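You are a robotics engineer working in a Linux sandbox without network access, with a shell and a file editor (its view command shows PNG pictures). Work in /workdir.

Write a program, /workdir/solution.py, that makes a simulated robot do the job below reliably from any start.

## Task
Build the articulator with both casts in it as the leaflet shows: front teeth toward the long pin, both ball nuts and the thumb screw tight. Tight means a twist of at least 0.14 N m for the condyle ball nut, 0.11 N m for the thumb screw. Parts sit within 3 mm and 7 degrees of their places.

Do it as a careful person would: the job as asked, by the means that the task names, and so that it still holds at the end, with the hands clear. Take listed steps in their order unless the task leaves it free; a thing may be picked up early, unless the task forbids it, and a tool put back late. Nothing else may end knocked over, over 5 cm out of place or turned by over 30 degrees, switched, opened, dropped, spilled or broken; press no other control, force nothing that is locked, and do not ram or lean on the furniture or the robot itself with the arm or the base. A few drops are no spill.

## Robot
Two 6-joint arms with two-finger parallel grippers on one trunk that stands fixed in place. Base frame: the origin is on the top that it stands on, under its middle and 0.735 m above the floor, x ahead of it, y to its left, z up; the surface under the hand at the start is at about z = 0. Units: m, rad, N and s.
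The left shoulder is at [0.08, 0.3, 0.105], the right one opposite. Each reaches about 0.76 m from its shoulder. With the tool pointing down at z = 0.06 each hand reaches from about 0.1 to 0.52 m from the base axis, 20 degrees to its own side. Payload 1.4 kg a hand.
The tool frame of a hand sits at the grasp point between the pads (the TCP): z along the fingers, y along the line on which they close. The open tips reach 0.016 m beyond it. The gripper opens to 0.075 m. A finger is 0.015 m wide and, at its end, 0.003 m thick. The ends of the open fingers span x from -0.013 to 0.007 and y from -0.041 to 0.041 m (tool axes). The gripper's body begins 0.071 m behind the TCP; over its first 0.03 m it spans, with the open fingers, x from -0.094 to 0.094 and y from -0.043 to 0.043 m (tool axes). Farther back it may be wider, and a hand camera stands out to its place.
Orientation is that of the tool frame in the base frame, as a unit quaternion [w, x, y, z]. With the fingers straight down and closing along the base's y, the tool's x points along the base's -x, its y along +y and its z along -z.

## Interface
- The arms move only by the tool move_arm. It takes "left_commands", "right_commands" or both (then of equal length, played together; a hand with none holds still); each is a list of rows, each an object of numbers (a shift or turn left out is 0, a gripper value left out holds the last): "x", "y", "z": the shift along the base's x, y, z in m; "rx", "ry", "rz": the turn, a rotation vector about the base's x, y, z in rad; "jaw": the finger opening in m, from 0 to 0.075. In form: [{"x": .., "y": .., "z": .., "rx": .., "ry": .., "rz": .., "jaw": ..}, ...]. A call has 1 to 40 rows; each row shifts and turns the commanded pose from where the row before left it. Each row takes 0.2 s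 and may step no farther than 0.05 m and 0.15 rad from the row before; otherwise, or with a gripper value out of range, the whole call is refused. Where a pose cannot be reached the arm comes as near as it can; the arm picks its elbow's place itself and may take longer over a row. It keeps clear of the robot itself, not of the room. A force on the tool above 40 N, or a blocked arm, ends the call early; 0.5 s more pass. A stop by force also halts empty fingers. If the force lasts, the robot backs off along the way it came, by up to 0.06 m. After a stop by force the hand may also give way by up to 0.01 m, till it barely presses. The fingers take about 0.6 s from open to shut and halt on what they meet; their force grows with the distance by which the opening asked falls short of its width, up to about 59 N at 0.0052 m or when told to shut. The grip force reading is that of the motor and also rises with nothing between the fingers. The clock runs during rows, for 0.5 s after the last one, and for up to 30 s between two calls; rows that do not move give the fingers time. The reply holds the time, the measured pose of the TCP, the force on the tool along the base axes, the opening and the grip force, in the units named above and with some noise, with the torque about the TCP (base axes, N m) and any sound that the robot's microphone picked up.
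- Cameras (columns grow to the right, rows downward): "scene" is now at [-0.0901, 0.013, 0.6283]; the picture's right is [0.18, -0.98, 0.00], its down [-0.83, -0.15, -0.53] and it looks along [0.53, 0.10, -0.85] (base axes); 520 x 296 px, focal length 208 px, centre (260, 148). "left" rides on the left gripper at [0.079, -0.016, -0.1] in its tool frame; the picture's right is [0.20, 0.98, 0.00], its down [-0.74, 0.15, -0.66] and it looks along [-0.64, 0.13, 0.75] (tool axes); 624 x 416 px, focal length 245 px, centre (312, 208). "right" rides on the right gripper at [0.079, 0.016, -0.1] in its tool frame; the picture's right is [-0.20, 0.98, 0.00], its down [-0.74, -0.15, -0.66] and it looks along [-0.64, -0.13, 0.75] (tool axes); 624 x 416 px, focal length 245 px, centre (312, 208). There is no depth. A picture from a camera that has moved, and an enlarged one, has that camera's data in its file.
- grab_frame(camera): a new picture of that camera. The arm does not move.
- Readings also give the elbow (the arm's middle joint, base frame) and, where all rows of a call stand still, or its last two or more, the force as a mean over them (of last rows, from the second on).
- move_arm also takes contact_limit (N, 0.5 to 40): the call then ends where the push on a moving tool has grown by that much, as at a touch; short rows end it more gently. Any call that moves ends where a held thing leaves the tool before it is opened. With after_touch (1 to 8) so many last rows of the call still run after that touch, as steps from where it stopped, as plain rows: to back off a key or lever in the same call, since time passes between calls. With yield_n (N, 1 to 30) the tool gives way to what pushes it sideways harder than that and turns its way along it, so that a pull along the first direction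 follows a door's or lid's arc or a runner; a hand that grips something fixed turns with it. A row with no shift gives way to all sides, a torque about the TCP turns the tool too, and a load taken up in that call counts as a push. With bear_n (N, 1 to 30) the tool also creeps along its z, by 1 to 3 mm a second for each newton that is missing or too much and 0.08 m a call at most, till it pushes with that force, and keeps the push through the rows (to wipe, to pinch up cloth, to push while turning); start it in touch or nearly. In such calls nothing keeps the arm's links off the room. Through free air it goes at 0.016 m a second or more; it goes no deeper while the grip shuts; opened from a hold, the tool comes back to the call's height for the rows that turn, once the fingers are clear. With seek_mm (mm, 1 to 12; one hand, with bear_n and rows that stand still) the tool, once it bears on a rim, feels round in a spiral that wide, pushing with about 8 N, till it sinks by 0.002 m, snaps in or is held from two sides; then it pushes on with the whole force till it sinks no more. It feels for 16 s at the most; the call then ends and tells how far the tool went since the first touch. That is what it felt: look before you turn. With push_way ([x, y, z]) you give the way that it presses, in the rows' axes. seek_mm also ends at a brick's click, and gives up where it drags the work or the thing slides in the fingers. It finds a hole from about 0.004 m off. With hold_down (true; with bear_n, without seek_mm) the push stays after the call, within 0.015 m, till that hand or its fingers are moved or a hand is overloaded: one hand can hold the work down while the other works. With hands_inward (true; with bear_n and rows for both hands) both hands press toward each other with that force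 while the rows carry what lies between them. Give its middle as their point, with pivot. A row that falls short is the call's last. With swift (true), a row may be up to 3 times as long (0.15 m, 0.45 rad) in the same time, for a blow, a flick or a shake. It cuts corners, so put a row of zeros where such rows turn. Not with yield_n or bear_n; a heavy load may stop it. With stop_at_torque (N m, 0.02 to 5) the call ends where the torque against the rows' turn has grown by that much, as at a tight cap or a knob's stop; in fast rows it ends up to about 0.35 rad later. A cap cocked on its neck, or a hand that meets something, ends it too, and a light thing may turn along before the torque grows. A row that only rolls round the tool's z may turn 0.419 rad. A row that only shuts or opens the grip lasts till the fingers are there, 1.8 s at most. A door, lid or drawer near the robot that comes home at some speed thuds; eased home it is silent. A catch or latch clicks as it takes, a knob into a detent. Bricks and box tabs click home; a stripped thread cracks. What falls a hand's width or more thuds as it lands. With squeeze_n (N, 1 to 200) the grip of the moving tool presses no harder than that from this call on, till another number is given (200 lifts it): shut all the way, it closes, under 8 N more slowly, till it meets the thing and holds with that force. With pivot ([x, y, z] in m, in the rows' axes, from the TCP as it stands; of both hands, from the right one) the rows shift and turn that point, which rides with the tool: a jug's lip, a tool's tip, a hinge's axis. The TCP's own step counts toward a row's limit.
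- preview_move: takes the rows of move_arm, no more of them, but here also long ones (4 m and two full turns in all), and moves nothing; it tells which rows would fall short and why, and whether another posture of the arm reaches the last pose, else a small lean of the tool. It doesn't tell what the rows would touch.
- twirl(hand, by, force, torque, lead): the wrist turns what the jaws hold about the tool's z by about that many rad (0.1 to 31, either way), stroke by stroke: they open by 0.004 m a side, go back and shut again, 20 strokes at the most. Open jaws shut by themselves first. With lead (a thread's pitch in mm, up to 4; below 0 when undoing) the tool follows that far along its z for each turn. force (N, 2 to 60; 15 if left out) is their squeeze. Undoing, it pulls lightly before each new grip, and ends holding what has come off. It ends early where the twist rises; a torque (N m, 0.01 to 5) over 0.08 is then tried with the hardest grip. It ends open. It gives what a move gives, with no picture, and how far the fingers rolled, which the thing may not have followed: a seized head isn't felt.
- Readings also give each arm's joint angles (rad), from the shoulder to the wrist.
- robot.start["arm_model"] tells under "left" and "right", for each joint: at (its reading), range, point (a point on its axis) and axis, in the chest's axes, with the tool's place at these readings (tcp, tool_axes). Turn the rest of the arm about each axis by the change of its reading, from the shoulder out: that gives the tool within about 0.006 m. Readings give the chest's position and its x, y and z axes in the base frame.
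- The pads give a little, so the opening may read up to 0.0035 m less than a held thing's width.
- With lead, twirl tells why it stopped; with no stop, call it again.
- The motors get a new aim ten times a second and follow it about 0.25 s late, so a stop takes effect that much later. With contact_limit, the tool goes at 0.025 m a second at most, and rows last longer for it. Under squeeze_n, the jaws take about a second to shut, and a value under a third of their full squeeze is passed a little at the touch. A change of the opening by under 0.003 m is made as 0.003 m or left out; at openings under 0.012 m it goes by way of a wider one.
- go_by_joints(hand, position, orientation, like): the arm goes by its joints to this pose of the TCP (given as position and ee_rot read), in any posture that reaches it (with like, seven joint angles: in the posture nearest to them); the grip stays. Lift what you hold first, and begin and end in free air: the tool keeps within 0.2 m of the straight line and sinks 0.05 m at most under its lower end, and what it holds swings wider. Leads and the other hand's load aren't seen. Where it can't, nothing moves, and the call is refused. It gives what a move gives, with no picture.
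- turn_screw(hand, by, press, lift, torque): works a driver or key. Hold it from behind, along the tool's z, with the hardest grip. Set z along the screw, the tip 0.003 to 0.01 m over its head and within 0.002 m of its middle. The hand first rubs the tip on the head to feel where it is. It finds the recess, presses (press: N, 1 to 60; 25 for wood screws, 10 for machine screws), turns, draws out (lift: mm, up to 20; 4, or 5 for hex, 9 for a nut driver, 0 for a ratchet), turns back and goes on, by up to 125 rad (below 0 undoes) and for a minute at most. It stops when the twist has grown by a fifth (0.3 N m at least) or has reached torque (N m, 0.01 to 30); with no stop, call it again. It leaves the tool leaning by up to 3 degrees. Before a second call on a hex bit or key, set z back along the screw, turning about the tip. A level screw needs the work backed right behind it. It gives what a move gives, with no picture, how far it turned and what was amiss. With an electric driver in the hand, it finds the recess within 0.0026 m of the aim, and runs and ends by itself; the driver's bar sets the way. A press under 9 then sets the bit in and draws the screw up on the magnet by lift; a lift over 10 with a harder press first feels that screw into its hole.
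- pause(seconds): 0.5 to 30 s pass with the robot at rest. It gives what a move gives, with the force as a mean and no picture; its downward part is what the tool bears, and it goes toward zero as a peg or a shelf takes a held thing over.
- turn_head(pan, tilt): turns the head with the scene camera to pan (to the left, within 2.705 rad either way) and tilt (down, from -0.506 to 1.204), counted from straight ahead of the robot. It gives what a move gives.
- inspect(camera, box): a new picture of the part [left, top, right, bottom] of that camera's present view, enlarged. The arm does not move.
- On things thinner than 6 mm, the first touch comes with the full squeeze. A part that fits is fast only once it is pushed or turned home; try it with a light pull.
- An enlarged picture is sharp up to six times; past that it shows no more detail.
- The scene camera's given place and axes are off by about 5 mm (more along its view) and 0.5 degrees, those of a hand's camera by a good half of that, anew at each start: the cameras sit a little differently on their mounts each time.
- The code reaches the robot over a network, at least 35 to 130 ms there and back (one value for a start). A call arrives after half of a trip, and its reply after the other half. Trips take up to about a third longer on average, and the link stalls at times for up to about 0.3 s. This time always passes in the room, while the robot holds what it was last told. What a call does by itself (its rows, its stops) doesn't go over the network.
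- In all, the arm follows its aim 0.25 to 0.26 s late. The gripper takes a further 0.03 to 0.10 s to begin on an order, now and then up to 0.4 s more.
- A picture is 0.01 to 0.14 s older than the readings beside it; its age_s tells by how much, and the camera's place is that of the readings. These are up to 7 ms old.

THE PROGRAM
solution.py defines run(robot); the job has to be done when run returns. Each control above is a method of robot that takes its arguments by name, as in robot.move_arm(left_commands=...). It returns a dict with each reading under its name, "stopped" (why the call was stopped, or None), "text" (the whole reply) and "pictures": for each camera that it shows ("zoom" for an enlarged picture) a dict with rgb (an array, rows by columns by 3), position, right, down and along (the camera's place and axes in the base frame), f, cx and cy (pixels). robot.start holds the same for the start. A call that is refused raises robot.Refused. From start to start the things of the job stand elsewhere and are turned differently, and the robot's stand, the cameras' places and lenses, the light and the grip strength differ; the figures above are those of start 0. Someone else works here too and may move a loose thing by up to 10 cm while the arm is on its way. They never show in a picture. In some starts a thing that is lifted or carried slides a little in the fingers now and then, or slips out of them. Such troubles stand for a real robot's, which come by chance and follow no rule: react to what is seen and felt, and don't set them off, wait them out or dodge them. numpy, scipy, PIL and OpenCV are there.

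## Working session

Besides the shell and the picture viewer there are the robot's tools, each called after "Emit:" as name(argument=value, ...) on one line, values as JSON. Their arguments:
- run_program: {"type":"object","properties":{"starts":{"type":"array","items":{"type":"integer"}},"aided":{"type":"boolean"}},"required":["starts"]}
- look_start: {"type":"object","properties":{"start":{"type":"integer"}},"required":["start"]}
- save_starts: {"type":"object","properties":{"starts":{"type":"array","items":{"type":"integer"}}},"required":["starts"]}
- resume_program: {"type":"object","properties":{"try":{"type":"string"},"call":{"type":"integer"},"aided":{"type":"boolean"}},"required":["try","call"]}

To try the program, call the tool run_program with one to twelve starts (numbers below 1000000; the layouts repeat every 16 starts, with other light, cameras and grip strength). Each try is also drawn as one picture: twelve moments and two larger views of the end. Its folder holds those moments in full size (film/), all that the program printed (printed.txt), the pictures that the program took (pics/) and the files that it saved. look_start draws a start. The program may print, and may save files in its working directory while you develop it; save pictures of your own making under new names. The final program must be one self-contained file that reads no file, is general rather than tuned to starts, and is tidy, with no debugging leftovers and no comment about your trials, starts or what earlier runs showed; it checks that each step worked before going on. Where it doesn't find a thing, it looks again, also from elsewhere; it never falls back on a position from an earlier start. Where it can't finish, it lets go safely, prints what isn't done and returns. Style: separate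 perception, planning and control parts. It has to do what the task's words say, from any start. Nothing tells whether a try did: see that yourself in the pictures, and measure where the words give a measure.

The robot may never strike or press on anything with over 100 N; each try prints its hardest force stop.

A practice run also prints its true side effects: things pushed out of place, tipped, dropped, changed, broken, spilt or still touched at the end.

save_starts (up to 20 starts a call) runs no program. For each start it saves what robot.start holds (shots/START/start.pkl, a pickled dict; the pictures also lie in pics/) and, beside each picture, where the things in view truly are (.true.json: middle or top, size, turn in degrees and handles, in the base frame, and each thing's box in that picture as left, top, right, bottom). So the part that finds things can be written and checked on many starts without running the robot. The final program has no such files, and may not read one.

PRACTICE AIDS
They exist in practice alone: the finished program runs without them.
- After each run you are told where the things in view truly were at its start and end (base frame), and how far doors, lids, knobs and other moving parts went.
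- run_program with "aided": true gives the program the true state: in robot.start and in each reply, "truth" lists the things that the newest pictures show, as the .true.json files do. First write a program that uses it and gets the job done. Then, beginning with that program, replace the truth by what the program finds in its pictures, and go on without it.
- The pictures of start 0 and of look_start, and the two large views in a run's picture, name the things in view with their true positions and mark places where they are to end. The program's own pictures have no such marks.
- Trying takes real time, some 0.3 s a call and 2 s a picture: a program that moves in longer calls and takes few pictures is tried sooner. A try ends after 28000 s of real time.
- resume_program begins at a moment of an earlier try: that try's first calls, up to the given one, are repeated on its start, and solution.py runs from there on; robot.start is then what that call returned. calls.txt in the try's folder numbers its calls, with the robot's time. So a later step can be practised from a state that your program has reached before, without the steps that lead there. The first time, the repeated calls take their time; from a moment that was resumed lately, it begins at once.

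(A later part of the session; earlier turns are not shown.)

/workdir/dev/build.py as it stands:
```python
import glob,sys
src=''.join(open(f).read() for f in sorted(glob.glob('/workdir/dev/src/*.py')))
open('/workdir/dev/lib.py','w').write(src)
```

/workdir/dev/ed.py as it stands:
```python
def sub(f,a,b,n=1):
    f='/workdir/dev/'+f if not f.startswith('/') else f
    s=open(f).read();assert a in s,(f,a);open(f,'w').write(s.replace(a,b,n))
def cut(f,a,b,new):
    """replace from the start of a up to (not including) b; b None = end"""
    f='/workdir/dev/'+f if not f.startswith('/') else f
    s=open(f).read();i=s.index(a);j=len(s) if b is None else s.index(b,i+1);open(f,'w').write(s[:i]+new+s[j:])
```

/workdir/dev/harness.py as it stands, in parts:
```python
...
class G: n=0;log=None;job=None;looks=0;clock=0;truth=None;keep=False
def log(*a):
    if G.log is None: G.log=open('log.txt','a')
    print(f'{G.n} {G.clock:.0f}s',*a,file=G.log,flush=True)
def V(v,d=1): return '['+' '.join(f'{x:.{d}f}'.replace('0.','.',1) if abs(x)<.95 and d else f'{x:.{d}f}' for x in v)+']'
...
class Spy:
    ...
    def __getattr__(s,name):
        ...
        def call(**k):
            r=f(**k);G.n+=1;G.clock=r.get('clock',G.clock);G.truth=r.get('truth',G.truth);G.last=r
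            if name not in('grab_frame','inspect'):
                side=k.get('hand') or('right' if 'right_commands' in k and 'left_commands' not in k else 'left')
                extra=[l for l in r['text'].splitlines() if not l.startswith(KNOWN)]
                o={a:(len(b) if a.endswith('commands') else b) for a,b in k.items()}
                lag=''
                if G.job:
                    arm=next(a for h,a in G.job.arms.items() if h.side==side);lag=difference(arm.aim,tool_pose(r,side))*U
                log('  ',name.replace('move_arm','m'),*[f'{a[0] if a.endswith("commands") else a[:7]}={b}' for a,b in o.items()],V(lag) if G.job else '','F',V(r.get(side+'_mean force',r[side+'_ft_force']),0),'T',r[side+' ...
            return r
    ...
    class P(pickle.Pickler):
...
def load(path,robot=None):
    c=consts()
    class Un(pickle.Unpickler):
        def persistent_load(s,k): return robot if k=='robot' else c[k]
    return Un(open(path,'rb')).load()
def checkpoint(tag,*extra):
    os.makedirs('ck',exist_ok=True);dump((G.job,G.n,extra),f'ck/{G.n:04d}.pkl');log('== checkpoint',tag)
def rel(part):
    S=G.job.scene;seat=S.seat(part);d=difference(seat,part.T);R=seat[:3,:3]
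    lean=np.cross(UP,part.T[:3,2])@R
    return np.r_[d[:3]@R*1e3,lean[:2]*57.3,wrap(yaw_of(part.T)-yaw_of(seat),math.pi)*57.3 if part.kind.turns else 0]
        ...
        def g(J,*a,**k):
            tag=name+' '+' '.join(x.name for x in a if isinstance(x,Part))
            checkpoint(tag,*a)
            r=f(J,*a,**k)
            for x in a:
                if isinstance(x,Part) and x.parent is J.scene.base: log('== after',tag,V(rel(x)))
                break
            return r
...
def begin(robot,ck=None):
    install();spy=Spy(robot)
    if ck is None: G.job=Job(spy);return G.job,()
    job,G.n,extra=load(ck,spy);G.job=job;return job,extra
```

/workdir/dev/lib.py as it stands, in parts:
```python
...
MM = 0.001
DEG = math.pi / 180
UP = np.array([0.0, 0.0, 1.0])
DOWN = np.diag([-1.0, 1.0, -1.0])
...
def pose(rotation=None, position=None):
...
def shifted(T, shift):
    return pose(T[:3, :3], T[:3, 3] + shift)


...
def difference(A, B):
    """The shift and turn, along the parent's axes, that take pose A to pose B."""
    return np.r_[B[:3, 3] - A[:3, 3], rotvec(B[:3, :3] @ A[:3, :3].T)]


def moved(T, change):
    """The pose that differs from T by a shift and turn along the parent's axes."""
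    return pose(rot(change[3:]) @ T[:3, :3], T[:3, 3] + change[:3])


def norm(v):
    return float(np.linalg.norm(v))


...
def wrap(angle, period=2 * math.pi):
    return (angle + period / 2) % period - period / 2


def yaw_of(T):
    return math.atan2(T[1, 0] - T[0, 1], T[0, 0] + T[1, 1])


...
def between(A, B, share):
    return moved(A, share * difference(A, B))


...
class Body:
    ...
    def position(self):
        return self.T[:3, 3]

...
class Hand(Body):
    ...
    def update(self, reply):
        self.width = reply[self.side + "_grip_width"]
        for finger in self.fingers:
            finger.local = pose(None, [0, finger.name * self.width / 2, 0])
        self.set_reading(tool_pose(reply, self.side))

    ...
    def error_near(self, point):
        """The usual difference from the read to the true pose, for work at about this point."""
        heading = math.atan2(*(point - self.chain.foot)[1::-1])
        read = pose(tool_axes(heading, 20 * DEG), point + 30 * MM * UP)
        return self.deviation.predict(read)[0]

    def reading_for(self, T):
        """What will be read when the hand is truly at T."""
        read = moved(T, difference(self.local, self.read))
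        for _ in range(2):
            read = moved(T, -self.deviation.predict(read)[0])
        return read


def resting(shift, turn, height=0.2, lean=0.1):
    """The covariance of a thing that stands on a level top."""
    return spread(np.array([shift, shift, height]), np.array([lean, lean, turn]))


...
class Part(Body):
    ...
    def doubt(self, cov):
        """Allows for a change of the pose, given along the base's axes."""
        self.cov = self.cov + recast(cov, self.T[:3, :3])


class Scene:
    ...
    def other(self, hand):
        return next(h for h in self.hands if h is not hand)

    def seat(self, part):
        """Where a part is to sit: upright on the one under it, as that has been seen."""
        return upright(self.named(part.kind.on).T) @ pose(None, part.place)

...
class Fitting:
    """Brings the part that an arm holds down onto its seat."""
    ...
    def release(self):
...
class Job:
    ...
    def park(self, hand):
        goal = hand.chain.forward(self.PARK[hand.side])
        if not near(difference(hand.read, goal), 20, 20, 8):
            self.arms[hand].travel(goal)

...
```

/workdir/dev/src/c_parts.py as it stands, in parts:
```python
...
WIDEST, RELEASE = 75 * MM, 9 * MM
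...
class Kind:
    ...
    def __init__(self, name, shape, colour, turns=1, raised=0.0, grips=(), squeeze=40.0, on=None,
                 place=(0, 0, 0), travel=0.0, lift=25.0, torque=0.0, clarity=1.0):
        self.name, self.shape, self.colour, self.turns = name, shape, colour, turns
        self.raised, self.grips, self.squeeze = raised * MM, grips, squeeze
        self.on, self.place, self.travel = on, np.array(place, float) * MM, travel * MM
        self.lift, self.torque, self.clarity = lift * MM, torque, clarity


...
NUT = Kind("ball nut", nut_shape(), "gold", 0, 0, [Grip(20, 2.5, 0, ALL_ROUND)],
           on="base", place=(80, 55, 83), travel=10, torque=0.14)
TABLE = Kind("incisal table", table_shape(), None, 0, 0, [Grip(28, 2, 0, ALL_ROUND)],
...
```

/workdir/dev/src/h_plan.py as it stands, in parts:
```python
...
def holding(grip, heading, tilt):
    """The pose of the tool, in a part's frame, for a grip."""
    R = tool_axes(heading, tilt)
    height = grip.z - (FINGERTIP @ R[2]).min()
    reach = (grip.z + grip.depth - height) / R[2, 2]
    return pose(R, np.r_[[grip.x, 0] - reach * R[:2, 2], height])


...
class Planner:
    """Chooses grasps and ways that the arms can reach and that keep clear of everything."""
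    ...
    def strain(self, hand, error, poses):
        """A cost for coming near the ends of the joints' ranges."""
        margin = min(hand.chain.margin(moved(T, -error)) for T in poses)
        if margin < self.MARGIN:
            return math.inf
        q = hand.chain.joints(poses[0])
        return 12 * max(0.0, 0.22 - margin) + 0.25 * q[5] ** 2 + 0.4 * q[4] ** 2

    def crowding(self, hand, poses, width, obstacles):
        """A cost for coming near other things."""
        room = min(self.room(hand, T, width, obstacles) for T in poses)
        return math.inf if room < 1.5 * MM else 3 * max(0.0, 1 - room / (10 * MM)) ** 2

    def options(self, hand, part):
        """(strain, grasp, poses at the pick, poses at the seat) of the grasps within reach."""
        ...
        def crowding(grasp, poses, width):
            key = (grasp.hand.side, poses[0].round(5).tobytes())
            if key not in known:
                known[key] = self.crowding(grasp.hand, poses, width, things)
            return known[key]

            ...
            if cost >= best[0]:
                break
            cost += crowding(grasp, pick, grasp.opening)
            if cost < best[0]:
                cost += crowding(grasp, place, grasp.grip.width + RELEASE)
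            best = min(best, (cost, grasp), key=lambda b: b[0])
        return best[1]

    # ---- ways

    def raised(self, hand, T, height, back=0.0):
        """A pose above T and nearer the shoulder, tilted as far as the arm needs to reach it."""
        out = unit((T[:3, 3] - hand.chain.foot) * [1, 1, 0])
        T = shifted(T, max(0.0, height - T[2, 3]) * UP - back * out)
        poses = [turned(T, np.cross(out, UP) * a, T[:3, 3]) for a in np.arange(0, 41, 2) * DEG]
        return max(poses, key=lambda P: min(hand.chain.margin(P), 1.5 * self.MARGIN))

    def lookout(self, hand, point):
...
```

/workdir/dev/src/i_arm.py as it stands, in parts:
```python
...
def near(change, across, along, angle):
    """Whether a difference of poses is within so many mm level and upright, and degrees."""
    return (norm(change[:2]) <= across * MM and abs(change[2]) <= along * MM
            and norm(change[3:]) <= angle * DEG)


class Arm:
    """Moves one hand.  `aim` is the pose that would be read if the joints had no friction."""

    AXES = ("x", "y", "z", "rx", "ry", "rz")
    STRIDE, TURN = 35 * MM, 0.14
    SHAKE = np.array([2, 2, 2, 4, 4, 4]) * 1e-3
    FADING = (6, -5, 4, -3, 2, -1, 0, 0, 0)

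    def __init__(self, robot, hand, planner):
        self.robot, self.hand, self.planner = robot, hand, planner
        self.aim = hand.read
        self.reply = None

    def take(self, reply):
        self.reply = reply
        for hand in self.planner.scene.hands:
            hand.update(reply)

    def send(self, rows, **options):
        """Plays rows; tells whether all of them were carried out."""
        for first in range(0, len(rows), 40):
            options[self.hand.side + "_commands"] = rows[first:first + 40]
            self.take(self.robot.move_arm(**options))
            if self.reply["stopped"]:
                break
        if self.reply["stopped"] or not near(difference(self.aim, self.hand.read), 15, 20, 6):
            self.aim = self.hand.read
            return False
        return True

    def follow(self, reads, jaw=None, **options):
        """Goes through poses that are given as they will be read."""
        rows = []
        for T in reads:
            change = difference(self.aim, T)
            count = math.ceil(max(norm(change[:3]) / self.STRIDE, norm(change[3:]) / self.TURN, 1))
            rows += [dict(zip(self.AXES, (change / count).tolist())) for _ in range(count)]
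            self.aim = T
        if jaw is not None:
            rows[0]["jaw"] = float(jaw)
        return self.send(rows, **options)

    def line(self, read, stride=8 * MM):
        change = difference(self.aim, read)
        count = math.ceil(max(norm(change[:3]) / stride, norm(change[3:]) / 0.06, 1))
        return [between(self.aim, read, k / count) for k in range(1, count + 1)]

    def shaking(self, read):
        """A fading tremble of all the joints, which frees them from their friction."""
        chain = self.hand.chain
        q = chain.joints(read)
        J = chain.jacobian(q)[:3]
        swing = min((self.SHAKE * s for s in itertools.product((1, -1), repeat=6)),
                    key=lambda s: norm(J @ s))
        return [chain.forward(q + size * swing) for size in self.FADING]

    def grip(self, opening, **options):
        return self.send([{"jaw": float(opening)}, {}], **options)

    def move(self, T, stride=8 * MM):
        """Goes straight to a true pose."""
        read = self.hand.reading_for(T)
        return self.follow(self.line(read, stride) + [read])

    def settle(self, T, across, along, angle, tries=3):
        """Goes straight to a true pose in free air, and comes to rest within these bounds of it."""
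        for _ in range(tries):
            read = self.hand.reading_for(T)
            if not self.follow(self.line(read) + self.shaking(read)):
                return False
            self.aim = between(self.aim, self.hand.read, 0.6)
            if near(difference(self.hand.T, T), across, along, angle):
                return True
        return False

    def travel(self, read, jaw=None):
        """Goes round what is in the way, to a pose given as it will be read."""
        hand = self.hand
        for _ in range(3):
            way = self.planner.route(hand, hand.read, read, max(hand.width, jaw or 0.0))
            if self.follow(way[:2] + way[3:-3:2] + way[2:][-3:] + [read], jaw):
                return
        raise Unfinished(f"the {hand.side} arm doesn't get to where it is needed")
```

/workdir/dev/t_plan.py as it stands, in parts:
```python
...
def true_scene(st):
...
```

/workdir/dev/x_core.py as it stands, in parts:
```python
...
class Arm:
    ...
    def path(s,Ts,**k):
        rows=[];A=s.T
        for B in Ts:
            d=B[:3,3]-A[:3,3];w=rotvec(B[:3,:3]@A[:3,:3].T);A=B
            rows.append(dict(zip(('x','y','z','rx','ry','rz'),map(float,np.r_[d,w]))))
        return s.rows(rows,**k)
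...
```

```bash
cd /workdir/runs/012_start0; cut -c1-200 log.txt; ls ov
```

```text
219 0s == checkpoint pick ball nut
219 0s   grasp left tilt 20 heading 9 turn 315 width 20
220 270s    m l=31 [.8 -3.1 6.1 .3 -.5 -.7] F [1 0 2] T 0.01 w 33.3 0  
222 270s   look l 2 0.93 [.2 -.8 1.2]  
223 272s    m l=4 [1.6 -3.9 8.2 .5 -.6 -.7] F [-0 -0 1] T 0.01 w 33.3 0  
224 275s    m l=13 [.6 -1.3 5.1 .4 -.5 -.2] F [0 0 0] T 0.03 w 33.3 0  
225 278s    m l=10 [.2 -.6 1.7 .3 -.1 -.1] F [-0 0 -0] T -0.01 w 33.3 0  
227 278s   look l 2 0.95 [-.5 .9 .0]  
228 281s    m l=10 [-.5 -.8 1.3 -.1 -.1 -.0] F [-1 -0 1] T -0.02 w 33.3 0  
229 284s    m l=10 [-.1 -.0 -.9 .4 .1 .0] F [-2 -0 -0] T 0.0 w 33.3 0  
230 286s    m l=10 [.9 -.6 -.9 -.0 -.2 -.0] F [-1 -0 -0] T 0.03 w 33.3 0  
232 286s   look l 2 0.94 [.0 .0 .3]  
233 289s    m l=10 [.2 .2 .2 .2 .1 .3] F [-2 -0 -1] T 0.02 w 33.3 0  
235 289s   look l 2 0.94 [-.1 .2 -.2]  
236 291s    m squeeze=40.0 l=2 [.1 .1 .1 .1 .0 .1] F [-1 -0 0] T -0.01 w 18.5 34  
237 293s    m l=5 [-.6 -1.0 -5.1 -.2 .6 -.1] F [-0 -1 -1] T -0.03 w 18.5 34  
239 293s   look l 2 0.92 [.1 .1 -.1] load 0.96/175 mv 0.3,0.8 
240 298s    m l=22 [-.1 -1.1 .2 -.1 .2 .0] F [-6 4 -4] T -0.03 w 18.5 35  
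243 298s   look l 3 0.98 [.6 .5 -.5] load 0.99/203 mv 0.4,0.1 seat [-.2 -.4 23.8 -.2 .2 .0] 
244 302s    m l=11 [.2 .1 -2.0 .0 .3 -.1] F [1 -1 0] T -0.01 w 18.5 34  
245 305s    m l=10 [.1 -.3 -1.7 .2 .1 -.0] F [-2 1 -2] T -0.01 w 18.5 34  
246 307s    m l=10 [.1 -.4 -1.2 -.1 .1 -.1] F [3 -2 1] T -0.02 w 18.5 34  
249 307s   look l 3 0.97 [-.1 -.5 -.3] load 0.98/200 mv 0.3,0.5 seat [-.2 -.9 11.5 -.2 -.2 .0] 
250 311s    m l=10 [-.4 -.1 .6 .1 .1 .2] F [3 -2 1] T 0.02 w 18.5 34  
253 311s   look l 3 0.97 [.0 .3 -.3] load 0.99/202 mv 0.1,0.0 seat [-.5 .4 13.5 .1 .1 .0] 
253 311s == checkpoint aligned
254 312s    m l=2 [-.6 .5 .3 .1 .3 .1] F [3 -2 2] T 0.01 w 18.5 35  
254 312s h [-.9 .7 10.3 .2 .3 .0]
255 313s    m l=2 [-.6 .5 3.1 .0 -.1 .0] F [3 -2 2] T 0.01 w 18.5 35  
255 313s h [-.8 .6 10.3 .1 -.0 .0]
256 314s    m l=2 [-.7 .5 5.9 -.2 -.3 .0] F [2 -0 2] T -0.01 w 18.5 35  
256 314s h [-.9 .5 10.2 -.0 -.2 .0]
257 317s    m l=9 [.5 .1 3.2 -.5 -.5 -.1] F [-2 2 -2] T 0.04 w 18.5 34  
260 317s   look l 3 0.97 [-.1 -.0 .1] load 0.98/197 mv 0.1,0.2 seat [.0 -.2 7.9 -.4 -.4 .0] 
260 317s == checkpoint down
261 319s    m l=6 [1.2 -.2 3.2 -.2 -.6 .4] F [3 -1 1] T 0.05 w 18.5 35  
264 319s   look l 3 0.96 [-.8 -.5 .3] load 0.97/186 mv 0.1,0.2 seat [.4 -.3 8.2 .1 -.5 .0] 
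265 321s    m l=2 [.6 .3 3.4 -.0 -.4 .1] F [-4 2 -2] T 0.03 w 28.6 0  
266 323s    m l=6 [1.0 .9 .3 -.1 -.0 .0] F [1 0 0] T -0.05 w 28.6 0  
269 323s   look l 3 0.97 [.8 .9 -.5]  
269 323s nut [-.1 -.1 6.6 -.3 -.8 .0]
270 325s    m squeeze=20 l=2 [.1 -.8 .0 -.6 -.1 -.1] F [2 -1 1] T -0.01 w 19.3 16  
271 326s    m l=1 [.0 -.9 2.0 -.6 -.1 -.1] F [5 -5 4] T 0.0 w 19.3 16  
272 328s    m l=6 [.3 .4 2.1 -.1 -.4 .7] F [3 -2 2] T 0.07 w 19.3 16  
275 328s   look l 3 0.96 [-.8 -.6 -.1] load 0.98/204 mv 0.7,0.2 seat [.0 -.2 6.5 -.4 -.3 .0] 
276 330s    m l=2 [.4 .5 1.9 -.1 -.3 .4] F [-2 1 -1] T 0.06 w 29.1 0  
277 332s    m l=6 [1.0 .4 .5 -.3 .1 -.3] F [-4 3 -2] T -0.05 w 29.1 0  
280 332s   look l 3 0.97 [.8 1.0 -.1]  
280 332s nut [.1 -.1 6.4 -.3 -.9 .0]
281 334s    m squeeze=20 l=2 [.1 -1.0 .6 -.2 .0 -.2] F [-1 1 -0] T -0.02 w 19.3 16  
282 335s    m l=1 [.1 -.8 2.6 -.3 -.1 -.1] F [3 -2 2] T -0.02 w 19.3 17  
283 337s    m l=6 [-.3 .1 2.4 .0 -.1 .4] F [-8 4 1] T 0.08 w 19.0 16  
286 337s   look l 3 0.96 [-.7 -.4 .2] load 0.98/210 mv 0.5,0.5 seat [.0 -.2 6.5 -.8 -.3 .0] 
287 339s    m l=2 [-.2 -.4 2.5 -.0 -.2 .1] F [0 -1 0] T 0.06 w 29.1 0  
288 340s    m l=6 [1.4 .3 -.3 -.1 .2 -.2] F [0 1 -1] T -0.04 w 29.1 0  
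291 340s   look l 3 0.97 [.6 .6 .1]  
291 340s nut [.3 -.2 6.3 -.3 -1.1 .0]
292 343s    m squeeze=20 l=2 [.1 -1.5 .8 -.4 .1 -.1] F [1 -1 1] T -0.04 w 18.8 17  
293 344s    m l=1 [.1 -1.4 2.8 -.4 .1 -.1] F [2 -1 1] T -0.02 w 18.8 16  
293 344s == checkpoint end
0222.jpg
0227.jpg
0232.jpg
0235.jpg
0239.jpg
0243.jpg
0249.jpg
0253.jpg
0260.jpg
0264.jpg
0269.jpg
0275.jpg
0280.jpg
0286.jpg
0291.jpg
```

View /workdir/runs/012_start0/ov/0291.jpg

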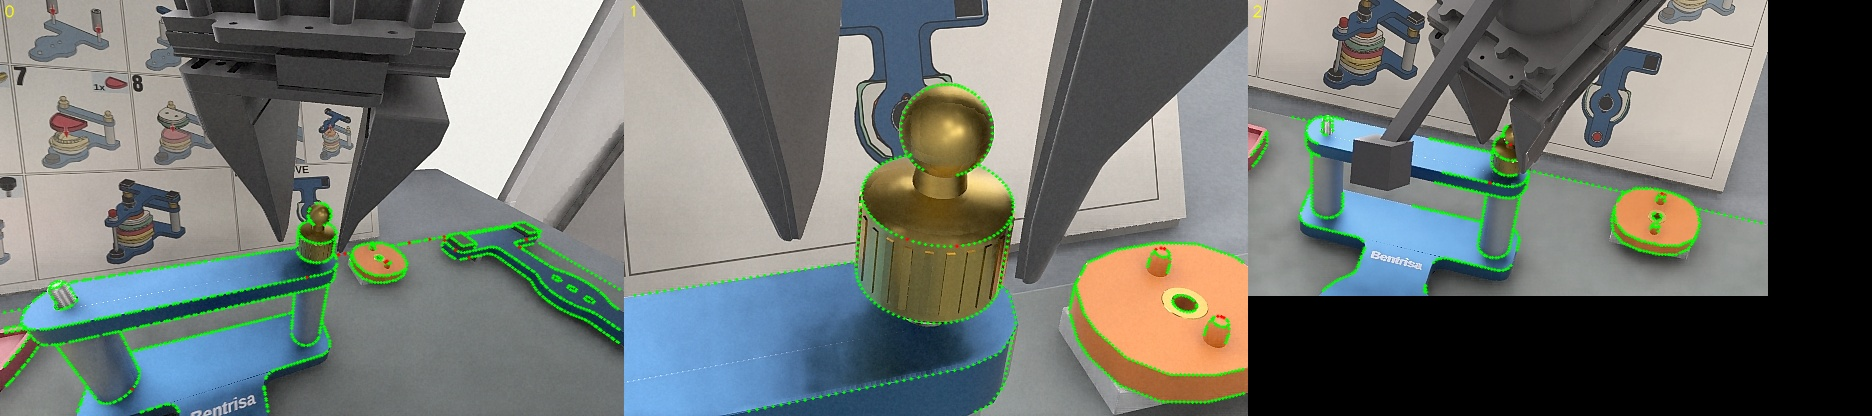

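```bash
cd /workdir/dev; python3 - <<'E'
from ed import *
cut('src/i_arm.py','class Arm:','    def line(self','''class Arm:
    """Moves one hand.

    The soft joints leave the tool off its command by `sag`, which is learnt on the way, and by
    what their friction holds back.  `aim` is the pose that would be read without that friction.
    """

    AXES = ("x", "y", "z", "rx", "ry", "rz")
    STRIDE, TURN = 35 * MM, 0.145
    SHAKE = np.array([2, 2, 2, 4, 4, 4]) * 1e-3
    FADING = (6, -5, 4, -3, 2, -1, 0, 0, 0)

    def __init__(self, robot, hand, planner):
        self.robot, self.hand, self.planner = robot, hand, planner
        self.command, self.sag = hand.read, np.zeros(6)
        self.reply = None

    @property
    def aim(self):
        return moved(self.command, self.sag)

    def take(self, reply):
        self.reply = reply
        for hand in self.planner.scene.hands:
            hand.update(reply)

    def send(self, rows, **options):
        """Plays rows; tells whether all of them were carried out."""
        for first in range(0, len(rows), 40):
            options[self.hand.side + "_commands"] = rows[first:first + 40]
            self.take(self.robot.move_arm(**options))
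            if self.reply["stopped"]:
                break
        if self.reply["stopped"] or not near(difference(self.aim, self.hand.read), 18, 25, 7):
            self.command = moved(self.hand.read, -self.sag)
            return False
        return True

    def follow(self, reads, jaw=None, **options):
        """Goes through poses that are given as they will be read."""
        rows = []
        for T in reads:
            goal = moved(T, -self.sag)
            change = difference(self.command, goal)
            count = math.ceil(max(norm(change[:3]) / self.STRIDE, norm(change[3:]) / self.TURN, 1))
            rows += [dict(zip(self.AXES, (change / count).tolist())) for _ in range(count)]
            self.command = goal
        if jaw is not None:
            rows[0]["jaw"] = float(jaw)
        return self.send(rows, **options)

    def learn_sag(self, scatter):
        """Takes a miss in free air as sag, as far as it exceeds the scatter of such moves."""
        miss = difference(self.aim, self.hand.read)
        self.sag = self.sag + miss * (1 - 0.6 / (1 + (norm(miss[:3]) / (2 * scatter)) ** 2))

''')
sub('src/i_arm.py',"            self.aim = between(self.aim, self.hand.read, 0.6)\n","            self.learn_sag(0.8 * MM)\n")
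sub('src/i_arm.py',"""[read], jaw):
                return
""","""[read], jaw):
                self.learn_sag(3 * MM)
                return
""")
sub('src/c_parts.py',"lift=25.0, torque=0.0, clarity=1.0):","lift=25.0, thread=0.0, torque=0.0,\n                 clarity=1.0):")
sub('src/c_parts.py',"self.lift, self.torque, self.clarity = lift * MM, torque, clarity","self.lift, self.thread, self.torque, self.clarity = lift * MM, thread * MM, torque, clarity")
sub('src/c_parts.py',"travel=10, torque=0.14","travel=10, thread=6.6, torque=0.14")
sub('src/h_plan.py','''    # ---- ways
''','''    def sweep(self, part):
        """(hand, tilt, first heading, last heading) for the longest strokes on a threaded part."""
        grip, centre = part.kind.grips[0], pose(None, part.position)
        things = [(t.shape, t.T, 0.0) for t in self.scene.things() + [self.scene.leaflet]
                  if t is not part]
        drop = (self.scene.seat(part)[2, 3] - part.position[2]) * UP
        best = (0.0, None)
        for hand, tilt in itertools.product(self.scene.hands, self.TILTS[:9]):
            error, out = hand.error_near(part.position), part.position - hand.chain.foot
            run = []
            for heading in math.atan2(out[1], out[0]) + np.arange(90, -91, -7.5) * DEG:
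                T = centre @ holding(grip, heading, tilt)
                cost = self.strain(hand, error, [T, shifted(T, 3 * MM * UP)])
                free = cost < 2.2 and self.crowding(hand, [shifted(T, drop)], WIDEST / 2, things) < 2.2
                run = run[-17:] + [heading] if free else []
                worth = min(len(run) - 1, 16) * (1 - tilt)
                if worth > best[0]:
                    best = (worth, (hand, tilt, run[0], run[-1]))
        return best[1]

    # ---- ways
''')
open('src/i_screw.py','w').write('''

class Screwing:
    """Runs a threaded part down in strokes about its own axis, and tightens it."""

    PITCH = 1.0 * MM

    def __init__(self, scene, arm, part, tilt, first, last):
        self.scene, self.arm, self.hand, self.part = scene, arm, arm.hand, part
        self.grip, self.tilt = part.kind.grips[0], tilt
        self.headings = np.linspace(first, last, 1 + math.ceil((first - last) / 0.135))
        self.opening = self.grip.width + 11 * MM
        self.sags, self.level = None, self.height()

    def height(self):
        return self.part.position[2] - self.scene.seat(self.part)[2, 3]

    def goal(self, heading):
        centre = np.r_[self.part.position[:2], self.scene.seat(self.part)[2, 3] + self.level]
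        return pose(None, centre) @ holding(self.grip, heading, self.tilt)

    def look(self):
        self.part.doubt(resting(0.2, 0.1, 1.0, 0.3))
        self.scene.base.doubt(resting(0.7, 0.4, 0.01, 0.01))
        fit = self.scene.look(self.hand, self.part.cloud, overhead=True)
        self.level = self.height()
        return fit

    def rehearse(self):
        """With open fingers, learns how the hand lies and sags along the stroke."""
        arm, hand = self.arm, self.hand
        stops, sags = [len(self.headings) - 1, len(self.headings) // 2, 0], []
        for start, stop in zip(stops[:1] + stops, stops):
            way = self.headings[stop:start + 1][::-1]
            arm.follow([hand.reading_for(self.goal(h)) for h in way])
            self.look()
            arm.settle(self.goal(way[-1]), 0.8, 1.2, 0.7)
            sags.append(arm.sag)
        fitted = np.polyfit(self.headings[stops], np.array(sags), 2)
        self.sags = lambda heading: np.polyval(fitted, heading)

    def reads(self, headings, sink=0.0):
        """What to aim at for these headings; the part sinks by so much for each radian."""
        return [moved(self.hand.reading_for(shifted(self.goal(h), sink * (h - headings[0]) * UP)),
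                      self.arm.sag - self.sags(h)) for h in headings]

    def stroke(self, squeeze, **options):
        arm = self.arm
        arm.grip(0.0, squeeze_n=squeeze)
        done = arm.follow(self.reads(self.headings, self.PITCH / (2 * math.pi))[1:], **options)
        return done

    def back(self):
        arm, hand = self.arm, self.hand
        arm.send([{"jaw": self.opening}])
        now = yaw_of(hand.T @ pose(DOWN))
        way = [h for h in self.headings[::-1] if wrap(h - now) > 0.03] or self.headings[:1]
        self.level = max(0.0, self.level - wrap(self.headings[0] - now) * self.PITCH / (2 * math.pi))
        arm.follow(self.reads(way))
''')
sub('harness.py',"    job,G.n,extra=load(ck,spy);G.job=job;return job,extra","""    job,G.n,extra=load(ck,spy);G.job=job
    for a in job.arms.values():
        if 'aim' in a.__dict__: a.command=a.__dict__.pop('aim');a.sag=np.zeros(6)
    return job,extra""")
E
cat > ../solution.py <<'E'
import sys; sys.path.insert(0,'/workdir/dev')
from harness import *
def run(robot):
    J,(p,g)=begin(robot,'/workdir/runs/012_start0/ck/0260.pkl');S=J.scene
    hand=g.hand;arm=J.arms[hand];F=Fitting(S,arm,p,g);F.release()
    hand,tilt,a,b=J.planner.sweep(p);log(hand.side,V(np.array([tilt,a,b])/DEG))
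    W=Screwing(S,arm,p,tilt,a,b)
    arm.travel(J.planner.raised(hand,hand.reading_for(W.goal(b)),W.goal(b)[2,3]+.035),W.opening);W.look()
    arm.move(W.goal(b));W.rehearse()
    for k in range(24):
        checkpoint(f'stroke {k}',p,(tilt,a,b),[W.sags(h) for h in W.headings],W.level)
        ok=W.stroke(12,stop_at_torque=.12);W.back()
        if k%3==0 or not ok: W.look();log('nut',V(rel(p)))
        if not ok and W.level<1*MM: break
    checkpoint('end',p,(tilt,a,b),[W.sags(h) for h in W.headings],W.level)
E
python3 build.py; python3 -c "import harness"
```

```text
(no output)
```

Emit:
resume_program(try="012_start0", call=260)

```text
start 0: the program ran to its end; ended at 477 s after 198 calls; force stops 0; side effects: art bar is still touched; picture: runs/013_start0/film.png
truly, at the start (base frame, m): pillar middle [0.317, 0.446, 0.038], turned -96.0 degrees; pillar middle [0.311, 0.391, 0.038], turned -96.0 degrees; cross bar middle [0.494, 0.353, 0.021], turned -96.0 degrees; incisal table middle [0.246, -0.17, 0.014], turned -96.0 degrees; lower mounting plate middle [0.305, 0.321, 0.015], turned -96.0 degrees; lower cast middle [0.383, 0.223, 0.025], turned -96.0 degrees; wax bite middle [0.473, 0.215, 0.014], turned -96.0 degrees; upper cast middle [0.288, 0.222, 0.029], turned -96.0 degrees; upper mounting plate middle [0.468, -0.087, 0.021], turned -96.0 degrees; upper arm middle [0.378, -0.239, 0.025], turned -96.0 degrees; incisal pin middle [0.236, -0.281, 0.064], turned -96.0 degrees; condyle ball nut middle [0.405, 0.422, 0.023], turned -96.0 degrees; condyle ball nut middle [0.4, 0.367, 0.023], turned -96.0 degrees; thumb screw middle [0.24, -0.23, 0.038], turned -96.0 degrees; articulator base middle [0.361, 0.074, 0.055], turned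 -96.0 degrees; articulator work board middle [0.366, 0.074, 0.019], turned -96.0 degrees
truly, at the end (base frame, m): pillar middle [0.413, 0.008, 0.052], turned -157.0 degrees; pillar middle [0.432, 0.116, 0.052], turned -139.0 degrees; cross bar middle [0.422, 0.063, 0.086], turned 79.0 degrees; incisal table middle [0.245, -0.17, 0.014], turned -96.0 degrees; lower cast middle [0.383, 0.223, 0.025], turned -96.0 degrees; wax bite middle [0.472, 0.215, 0.014], turned -96.0 degrees; upper cast middle [0.287, 0.223, 0.029], turned -96.0 degrees; upper mounting plate middle [0.468, -0.086, 0.021], turned -96.0 degrees; upper arm middle [0.377, -0.238, 0.025], turned -96.0 degrees; incisal pin middle [0.235, -0.28, 0.064], turned -96.0 degrees; condyle ball nut middle [0.404, 0.422, 0.023], turned -96.0 degrees; condyle ball nut middle [0.412, 0.008, 0.112], turned -144.0 degrees; thumb screw middle [0.24, -0.23, 0.038], turned -96.0 degrees; articulator base middle [0.354, 0.075, 0.055], turned -101.0 degrees; articulator work board middle [0.365, 0.074, 0.019], turned -96.0 degrees; leaflet middle [0.635, 0.067, 0.133], turned -96.0 degrees
```

```bash
cd /workdir/runs/013_start0; grep -v checkpoint log.txt | cut -c1-220 | awk 'NR<45 || /nut \[/ || /stop_at/' 
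```

```text
261 318s    m l=1 [.4 -.3 2.6 -.2 -.3 -.1] F [-1 2 -1] T 0.01 w 18.5 34  
262 319s    m l=2 [.8 .2 2.7 -.1 -.3 -.1] F [-2 1 -1] T 0.03 w 28.6 0  
263 321s    m l=6 [.3 .6 2.5 -.4 -.3 .0] F [-2 3 -2] T 0.03 w 28.6 0  
266 321s   look l 3 0.97 [-.5 -.4 -.0]  
266 321s right [20.0 99.8 -12.7]
267 324s    m l=7 [1.2 .1 .5 .1 -.1 -.4] F [2 -1 1] T -0.01 w 31.6 0  
270 324s   look l 3 0.97 [.6 .2 -.6]  
271 327s    m l=6 [-.8 -.4 1.7 .2 -.4 -.1] F [6 -6 4] T 0.0 w 31.6 0  
272 327s    m l=1 [-.8 .1 .2 .3 -.3 -.1] F [-2 1 -1] T -0.03 w 31.6 0  
275 327s   look l 3 0.97 [-.8 -.8 -.3]  
276 331s    m l=10 [-.2 -.6 1.6 -.2 -.3 .1] F [-3 2 -2] T 0.02 w 31.6 0  
277 333s    m l=10 [.1 .2 2.0 .0 -.2 .1] F [0 -1 0] T -0.05 w 31.6 0  
278 336s    m l=10 [.5 .7 -1.3 -.2 .0 -.1] F [2 -2 1] T 0.0 w 31.6 0  
279 338s    m l=8 [-1.1 1.8 .4 -.3 .4 -11.3] F [-3 2 -1] T -0.03 w 31.6 0  left hand out of reach, approached as far as the arm can: row 7 (row 7: joint 4 at its end (1 is at the shoulder); short by 0.002 m and 0.07 rad)
282 338s   look l 3 0.96 [-.1 .8 -1.2]  
283 342s    m l=13 [-2.1 3.9 -6.4 -.2 -.6 -5.4] F [-2 2 -1] T 0.03 w 31.6 0  
284 343s    m l=11 [-2.2 3.1 -4.2 -.4 -.8 -4.7] F [-8 8 -4] T -0.05 w 31.6 0  left hand out of reach, approached as far as the arm can: row 1 (row 1: joint 4 at its end (1 is at the shoulder); short by 0.004 m and 0.035 
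285 343s    m l=11 [-1.8 3.3 -4.0 -.6 -.9 -4.4] F [-0 0 1] T 0.0 w 31.6 0  left hand out of reach, approached as far as the arm can: row 1 (row 1: joint 4 at its end (1 is at the shoulder); short by 0.004 m and 0.035 rad
286 344s    m l=9 [-7.3 5.1 -7.3 -1.5 1.2 -63.1] F [2 -1 0] T 0.0 w 31.6 0  left hand out of reach, approached as far as the arm can: row 1 (row 1: joint 4 at its end (1 is at the shoulder); short by 0.006 m and 0.07 rad
289 344s   look l 3 0.96 [-.1 -.4 -.4]  
290 351s    m l=28 [19.5 -9.6 -8.3 -4.5 -14.0 -35.3] F [5 -5 2] T -0.03 w 32.2 4  
291 357s    m squeeze=12 l=2 [-.5 -1.3 .0 -.6 .0 .4] F [6 -6 4] T 0.16 w 30.8 13  
292 358s    m stop_at=0.12 l=26 [6.4 -8.3 -4.4 -12.5 -2.1 96.3] F [2 -3 1] T 0.06 w 28.0 9  left hand out of reach, approached as far as the arm can: row 2 (row 2: joint 4 at its end (1 is at the shoulder); short by 0.01
293 360s    m l=1 [-1.5 2.4 -.3 .6 .3 .5] F [4 -3 1] T -0.02 w 31.4 3  
294 360s    m l=5 [-8.1 11.3 -23.0 -5.0 -9.8 -28.4] F [4 -3 1] T -0.01 w 31.4 2  left hand out of reach, approached as far as the arm can: row 1 (row 1: joint 4 at its end (1 is at the shoulder); short by 0.014 m and 0.1
297 360s   look l 3 0.95 [.7 -3.2 -.8]   base [-1.6 -.6 -1.9]
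297 360s nut [-.1 .1 6.5 .5 -.4 .0]
298 362s    m squeeze=12 l=2 [1.3 .3 .1 -.3 .1 .4] F [4 -4 2] T 0.11 w 28.0 12  
299 363s    m stop_at=0.12 l=25 [9.5 -3.6 -5.0 -12.3 -2.3 97.8] F [4 -4 1] T 0.07 w 28.0 11  left hand out of reach, approached as far as the arm can: row 1 (row 1: joint 4 at its end (1 is at the shoulder); short by 0.0
300 364s    m l=1 [-.6 1.6 -.5 .3 .4 -.1] F [3 -3 1] T 0.05 w 31.4 2  
301 365s    m l=5 [-3.8 14.1 -23.9 -5.6 -9.5 -27.4] F [4 -3 2] T 0.01 w 31.4 2  left hand out of reach, approached as far as the arm can: row 1 (row 1: joint 4 at its end (1 is at the shoulder); short by 0.015 m and 0.12
304 365s   look l 3 0.95 [.3 .0 .0]   base [-1.6 -.6 -2.0]
304 365s nut [-.0 .1 6.4 .6 -.3 .0]
305 367s    m squeeze=12 l=2 [1.3 -.5 .0 -.1 -.4 -.1] F [5 -3 2] T 0.2 w 28.0 16  
306 368s    m stop_at=0.12 l=25 [10.3 -2.6 -5.2 -12.4 -2.1 98.2] F [7 -6 3] T 0.22 w 27.7 14  left hand out of reach, approached as far as the arm can: row 1 (row 1: joint 4 at its end (1 is at the shoulder); short by 0.
307 369s    m l=1 [-1.5 1.5 -.2 .3 .4 -.1] F [4 -3 1] T 0.04 w 31.1 2  
308 370s    m l=5 [-3.5 15.7 -24.7 -5.5 -9.5 -26.9] F [5 -4 3] T 0.05 w 31.1 3  left hand out of reach, approached as far as the arm can: row 1 (row 1: joint 4 at its end (1 is at the shoulder); short by 0.016 m and 0.12
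311 370s   look l 3 0.95 [.6 .3 -.1]   base [-1.8 -.7 -2.1]
311 370s nut [-.1 .1 6.4 .6 -.3 .0]
312 376s    m squeeze=12 l=2 [.8 -.2 -.1 -.2 -.3 .2] F [5 -4 2] T 0.19 w 27.7 12  
313 377s    m stop_at=0.12 l=25 [10.4 -.3 -6.3 -12.1 -2.4 98.4] F [5 -4 2] T 0.17 w 27.7 12  left hand out of reach, approached as far as the arm can: row 1 (row 1: joint 4 at its end (1 is at the shoulder); short by 0.0
314 378s    m l=1 [-1.2 1.0 -.9 .3 .4 .1] F [5 -3 2] T 0.09 w 31.1 2  
315 379s    m l=5 [-3.2 16.8 -25.8 -5.4 -9.5 -26.5] F [4 -2 2] T 0.03 w 31.1 2  left hand out of reach, approached as far as the arm can: row 1 (row 1: joint 4 at its end (1 is at the shoulder); short by 0.016 m and 0.12
318 379s   look l 3 0.96 [.4 .4 .2]   base [-2.0 -.7 -2.2]
318 379s nut [-.0 .1 6.4 .7 -.3 .0]
320 386s    m stop_at=0.12 l=25 [10.8 .8 -7.6 -11.8 -2.1 99.0] F [6 -5 4] T 0.16 w 27.7 11  left hand out of reach, approached as far as the arm can: row 1 (row 1: joint 4 at its end (1 is at the shoulder); short by 0.01
325 388s nut [-.1 .1 6.4 .7 -.4 .0]
327 391s    m stop_at=0.12 l=25 [11.2 3.3 -9.2 -11.7 -2.1 99.9] F [5 -2 0] T 0.17 w 27.2 10  left hand out of reach, approached as far as the arm can: row 1 (row 1: joint 4 at its end (1 is at the shoulder); short by 0.0
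332 393s nut [.0 .0 6.5 .6 -.3 .0]
334 396s    m stop_at=0.12 l=25 [11.3 5.6 -9.8 -11.6 -2.1 100.6] F [4 -3 2] T 0.1 w 26.9 9  left hand out of reach, approached as far as the arm can: row 1 (row 1: joint 4 at its end (1 is at the shoulder); short by 0.01
339 397s nut [.0 .0 6.4 .4 -.3 .0]
341 400s    m stop_at=0.12 l=25 [11.2 5.7 -9.8 -11.5 -2.0 101.1] F [3 -1 1] T 0.22 w 26.3 14  left hand out of reach, approached as far as the arm can: row 1 (row 1: joint 4 at its end (1 is at the shoulder); short by 0.
346 402s nut [.1 -.0 6.5 .6 -.3 .0]
348 405s    m stop_at=0.12 l=25 [10.8 8.7 -10.3 -10.8 -2.0 101.1] F [5 -2 2] T 0.1 w 26.0 12  left hand out of reach, approached as far as the arm can: row 1 (row 1: joint 4 at its end (1 is at the shoulder); short by 0.
353 406s nut [.0 .0 6.5 .7 -.3 .0]
355 409s    m stop_at=0.12 l=25 [10.8 10.0 -11.0 -10.8 -2.2 101.4] F [3 -1 0] T 0.06 w 26.3 8  left hand out of reach, approached as far as the arm can: row 1 (row 1: joint 4 at its end (1 is at the shoulder); short by 0
360 411s nut [.1 -.0 6.5 .7 -.3 .0]
362 414s    m stop_at=0.12 l=25 [10.8 10.7 -11.3 -10.8 -2.4 101.5] F [3 0 -0] T 0.07 w 26.3 8  left hand out of reach, approached as far as the arm can: row 1 (row 1: joint 4 at its end (1 is at the shoulder); short by 0
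367 416s nut [.1 .0 6.5 .7 -.3 .0]
369 418s    m stop_at=0.12 l=25 [11.1 10.8 -11.2 -11.0 -2.1 102.2] F [5 -2 1] T 0.13 w 25.5 13  left hand out of reach, approached as far as the arm can: row 1 (row 1: joint 4 at its end (1 is at the shoulder); short by 
374 420s nut [.1 .1 6.5 .7 -.2 .0]
376 423s    m stop_at=0.12 l=25 [11.1 11.8 -11.7 -10.6 -2.0 102.4] F [4 -0 -1] T 0.08 w 25.5 12  left hand out of reach, approached as far as the arm can: row 1 (row 1: joint 4, 6 at its end (1 is at the shoulder); short
381 424s nut [.0 .1 6.4 .7 -.3 .0]
383 428s    m stop_at=0.12 l=25 [11.5 12.2 -11.8 -10.5 -2.2 102.7] F [5 -2 2] T 0.1 w 25.2 13  left hand out of reach, approached as far as the arm can: row 1 (row 1: joint 4, 6 at its end (1 is at the shoulder); short b
388 430s nut [-.0 .1 6.5 .7 -.1 .0]
390 433s    m stop_at=0.12 l=25 [11.6 12.7 -12.5 -10.5 -2.2 102.7] F [6 -3 2] T 0.1 w 25.5 11  left hand out of reach, approached as far as the arm can: row 1 (row 1: joint 4, 6 at its end (1 is at the shoulder); short b
395 434s nut [-.0 .0 6.5 .7 -.1 .0]
397 437s    m stop_at=0.12 l=25 [12.1 12.9 -12.7 -10.7 -2.2 103.2] F [4 -2 1] T 0.1 w 25.2 14  left hand out of reach, approached as far as the arm can: row 1 (row 1: joint 4, 6 at its end (1 is at the shoulder); short b
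402 439s nut [.0 .1 6.5 .8 -.2 .0]
404 442s    m stop_at=0.12 l=25 [11.6 13.2 -13.1 -10.6 -2.0 103.6] F [5 -2 0] T 0.06 w 25.2 14  left hand out of reach, approached as far as the arm can: row 1 (row 1: joint 4, 6 at its end (1 is at the shoulder); short 
409 444s nut [-.1 .1 6.4 .7 -.0 .0]
411 447s    m stop_at=0.12 l=25 [11.8 13.4 -13.1 -10.7 -2.0 103.6] F [7 -3 4] T -0.01 w 24.9 15  left hand out of reach, approached as far as the arm can: row 1 (row 1: joint 4, 6 at its end (1 is at the shoulder); short
416 448s nut [-.1 .1 6.4 .7 .1 .0]
418 452s    m stop_at=0.12 l=25 [12.0 13.7 -13.2 -10.7 -2.2 103.8] F [3 1 0] T 0.01 w 24.9 15  left hand out of reach, approached as far as the arm can: row 1 (row 1: joint 4, 6 at its end (1 is at the shoulder); short b
423 453s nut [-.1 -.0 6.5 .8 -.0 .0]
425 456s    m stop_at=0.12 l=25 [11.9 14.0 -13.6 -10.6 -1.8 104.0] F [6 -3 2] T 0.0 w 24.9 15  left hand out of reach, approached as far as the arm can: row 1 (row 1: joint 4, 6 at its end (1 is at the shoulder); short b
430 458s nut [-.1 .0 6.5 .8 .0 .0]
432 461s    m stop_at=0.12 l=25 [12.3 14.2 -13.6 -10.6 -1.9 104.1] F [3 -1 1] T -0.03 w 24.9 14  left hand out of reach, approached as far as the arm can: row 1 (row 1: joint 4, 6 at its end (1 is at the shoulder); short
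437 463s nut [-.1 .1 6.5 .7 -.0 .0]
439 466s    m stop_at=0.12 l=25 [12.3 14.4 -13.8 -10.6 -1.6 104.1] F [3 0 0] T -0.02 w 24.9 15  left hand out of reach, approached as far as the arm can: row 1 (row 1: joint 4, 6 at its end (1 is at the shoulder); short 
444 467s nut [-.1 .0 6.5 .7 .0 .0]
446 470s    m stop_at=0.12 l=25 [12.2 14.5 -14.1 -10.4 -1.4 104.1] F [6 -2 2] T 0.0 w 24.9 15  left hand out of reach, approached as far as the arm can: row 1 (row 1: joint 4, 6 at its end (1 is at the shoulder); short b
451 472s nut [-.1 .1 6.5 .6 .0 .0]
453 475s    m stop_at=0.12 l=25 [12.9 14.8 -14.4 -10.3 -1.1 104.3] F [4 0 0] T -0.03 w 24.9 15  left hand out of reach, approached as far as the arm can: row 1 (row 1: joint 4, 6 at its end (1 is at the shoulder); short 
458 477s nut [-.1 .0 6.5 .7 .0 .0]
```

```bash
cd /workdir/dev; python3 - <<'E'
from ed import *
cut('src/i_arm.py','''            if self.reply["stopped"]:
                break''','    def follow(','''            if self.reply["stopped"] or "out of reach" in self.reply["text"]:
                self.command = moved(self.hand.read, -self.sag)
                return False
        return True

''')
sub('src/h_plan.py','def sweep(self, part):','def sweep(self, part, nearest):')
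sub('src/h_plan.py',"worth = min(len(run) - 1, 16) * (1 - tilt)","worth = min(len(run) - 1, 16) * (1 - 0.7 * tilt) * (1.0 if hand is nearest else 0.7)")
sub('harness.py',"' | '.join(extra)[:400]","' | '.join(extra).replace('hand out of reach, approached as far as the arm can','OUT')[:140]")
E
python3 build.py; cat > t_sw.py <<'E'
from t_plan import *
for st in range(16):
    S=true_scene(st);P=Planner(S);out=[]
    for p in S.parts:
        p.local=S.seat(p)
        if p.kind.torque:
            p.local=shifted(p.local,[0,0,.0066]);h,t,a,b=P.sweep(p,S.hands[0]);out.append(f'{h.side[0]} {t/DEG:.0f} {(a-b)/DEG:.0f}');p.local=S.seat(p)
    print(st,out)
E
export OMP_NUM_THREADS=1 OPENBLAS_NUM_THREADS=1; time python3 t_sw.py
cat > ../solution.py <<'E'
import sys; sys.path.insert(0,'/workdir/dev')
from harness import *
def run(robot):
    J,(p,g)=begin(robot,'/workdir/runs/012_start0/ck/0260.pkl');S=J.scene
    hand=g.hand;arm=J.arms[hand];F=Fitting(S,arm,p,g);F.release()
    hand,tilt,a,b=J.planner.sweep(p,hand);log(hand.side,V(np.array([tilt,a,b])/DEG));arm=J.arms[hand];J.park(S.other(hand))
    W=Screwing(S,arm,p,tilt,a,b)
    arm.travel(J.planner.raised(hand,hand.reading_for(W.goal(b)),W.goal(b)[2,3]+.035),W.opening);W.look()
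    arm.move(W.goal(b));W.rehearse();bad=0
    for k in range(24):
        checkpoint(f'stroke {k}',p,(hand,tilt,a,b),[W.sags(h) for h in W.headings],W.level)
        ok=W.stroke(12,stop_at_torque=.12);W.back();bad+=not ok
        if k%3==0 or not ok: W.look();log('nut',V(rel(p)))
        if not ok and W.level<1*MM or bad>3: break
    checkpoint('end',p,(hand,tilt,a,b),[W.sags(h) for h in W.headings],W.level)
E
```

```text
0 ['l 20 120', 'l 5 120', 'l 10 120']
1 ['l 20 120', 'l 5 120', 'l 5 120']
2 ['l 25 120', 'l 15 120', 'l 15 120']
3 ['l 5 120', 'l 0 120', 'l 0 120']
4 ['l 0 120', 'l 0 120', 'l 0 120']
5 ['l 5 120', 'l 0 120', 'l 5 120']
6 ['l 5 120', 'l 0 120', 'l 5 120']
7 ['l 35 120', 'l 15 120', 'l 15 120']
8 ['l 10 120', 'l 0 120', 'l 5 120']
9 ['l 15 120', 'l 5 120', 'l 5 120']
10 ['l 0 120', 'l 0 120', 'l 0 120']
11 ['l 5 120', 'l 0 120', 'l 0 120']
12 ['l 10 120', 'l 0 120', 'l 5 120']
13 ['l 10 120', 'l 0 120', 'l 5 120']
14 ['l 5 120', 'l 0 120', 'l 0 120']
15 ['l 20 120', 'l 10 120', 'l 10 120']
real	0m23.573s
user	0m23.431s
sys	0m0.060s
```

Emit:
resume_program(try="012_start0", call=260)

```text
start 0: the program ran to its end; ended at 592 s after 138 calls; force stops 0; side effects: none; picture: runs/014_start0/film.png
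truly, at the start (base frame, m): pillar middle [0.317, 0.446, 0.038], turned -96.0 degrees; pillar middle [0.311, 0.391, 0.038], turned -96.0 degrees; cross bar middle [0.494, 0.353, 0.021], turned -96.0 degrees; incisal table middle [0.246, -0.17, 0.014], turned -96.0 degrees; lower mounting plate middle [0.305, 0.321, 0.015], turned -96.0 degrees; lower cast middle [0.383, 0.223, 0.025], turned -96.0 degrees; wax bite middle [0.473, 0.215, 0.014], turned -96.0 degrees; upper cast middle [0.288, 0.222, 0.029], turned -96.0 degrees; upper mounting plate middle [0.468, -0.087, 0.021], turned -96.0 degrees; upper arm middle [0.378, -0.239, 0.025], turned -96.0 degrees; incisal pin middle [0.236, -0.281, 0.064], turned -96.0 degrees; condyle ball nut middle [0.405, 0.422, 0.023], turned -96.0 degrees; condyle ball nut middle [0.4, 0.367, 0.023], turned -96.0 degrees; thumb screw middle [0.24, -0.23, 0.038], turned -96.0 degrees; articulator base middle [0.361, 0.074, 0.055], turned -96.0 degrees; articulator work board middle [0.366, 0.074, 0.019], turned -96.0 degrees
truly, at the end (base frame, m): pillar middle [0.425, 0.012, 0.051], turned -152.0 degrees; pillar middle [0.436, 0.122, 0.052], turned -134.0 degrees; cross bar middle [0.43, 0.068, 0.086], turned 85.0 degrees; incisal table middle [0.246, -0.17, 0.014], turned -96.0 degrees; lower cast middle [0.383, 0.223, 0.025], turned -96.0 degrees; wax bite middle [0.473, 0.215, 0.014], turned -96.0 degrees; upper cast middle [0.288, 0.222, 0.029], turned -96.0 degrees; upper mounting plate middle [0.468, -0.087, 0.021], turned -96.0 degrees; upper arm middle [0.378, -0.239, 0.025], turned -96.0 degrees; incisal pin middle [0.235, -0.28, 0.064], turned -96.0 degrees; condyle ball nut middle [0.405, 0.422, 0.023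], turned -96.0 degrees; condyle ball nut middle [0.425, 0.013, 0.106], turned -140.0 degrees; thumb screw middle [0.24, -0.23, 0.038], turned -96.0 degrees; articulator base middle [0.361, 0.074, 0.055], turned -96.0 degrees; articulator work board middle [0.366, 0.074, 0.019], turned -96.0 degrees; leaflet middle [0.635, 0.067, 0.133], turned -96.0 degrees
```

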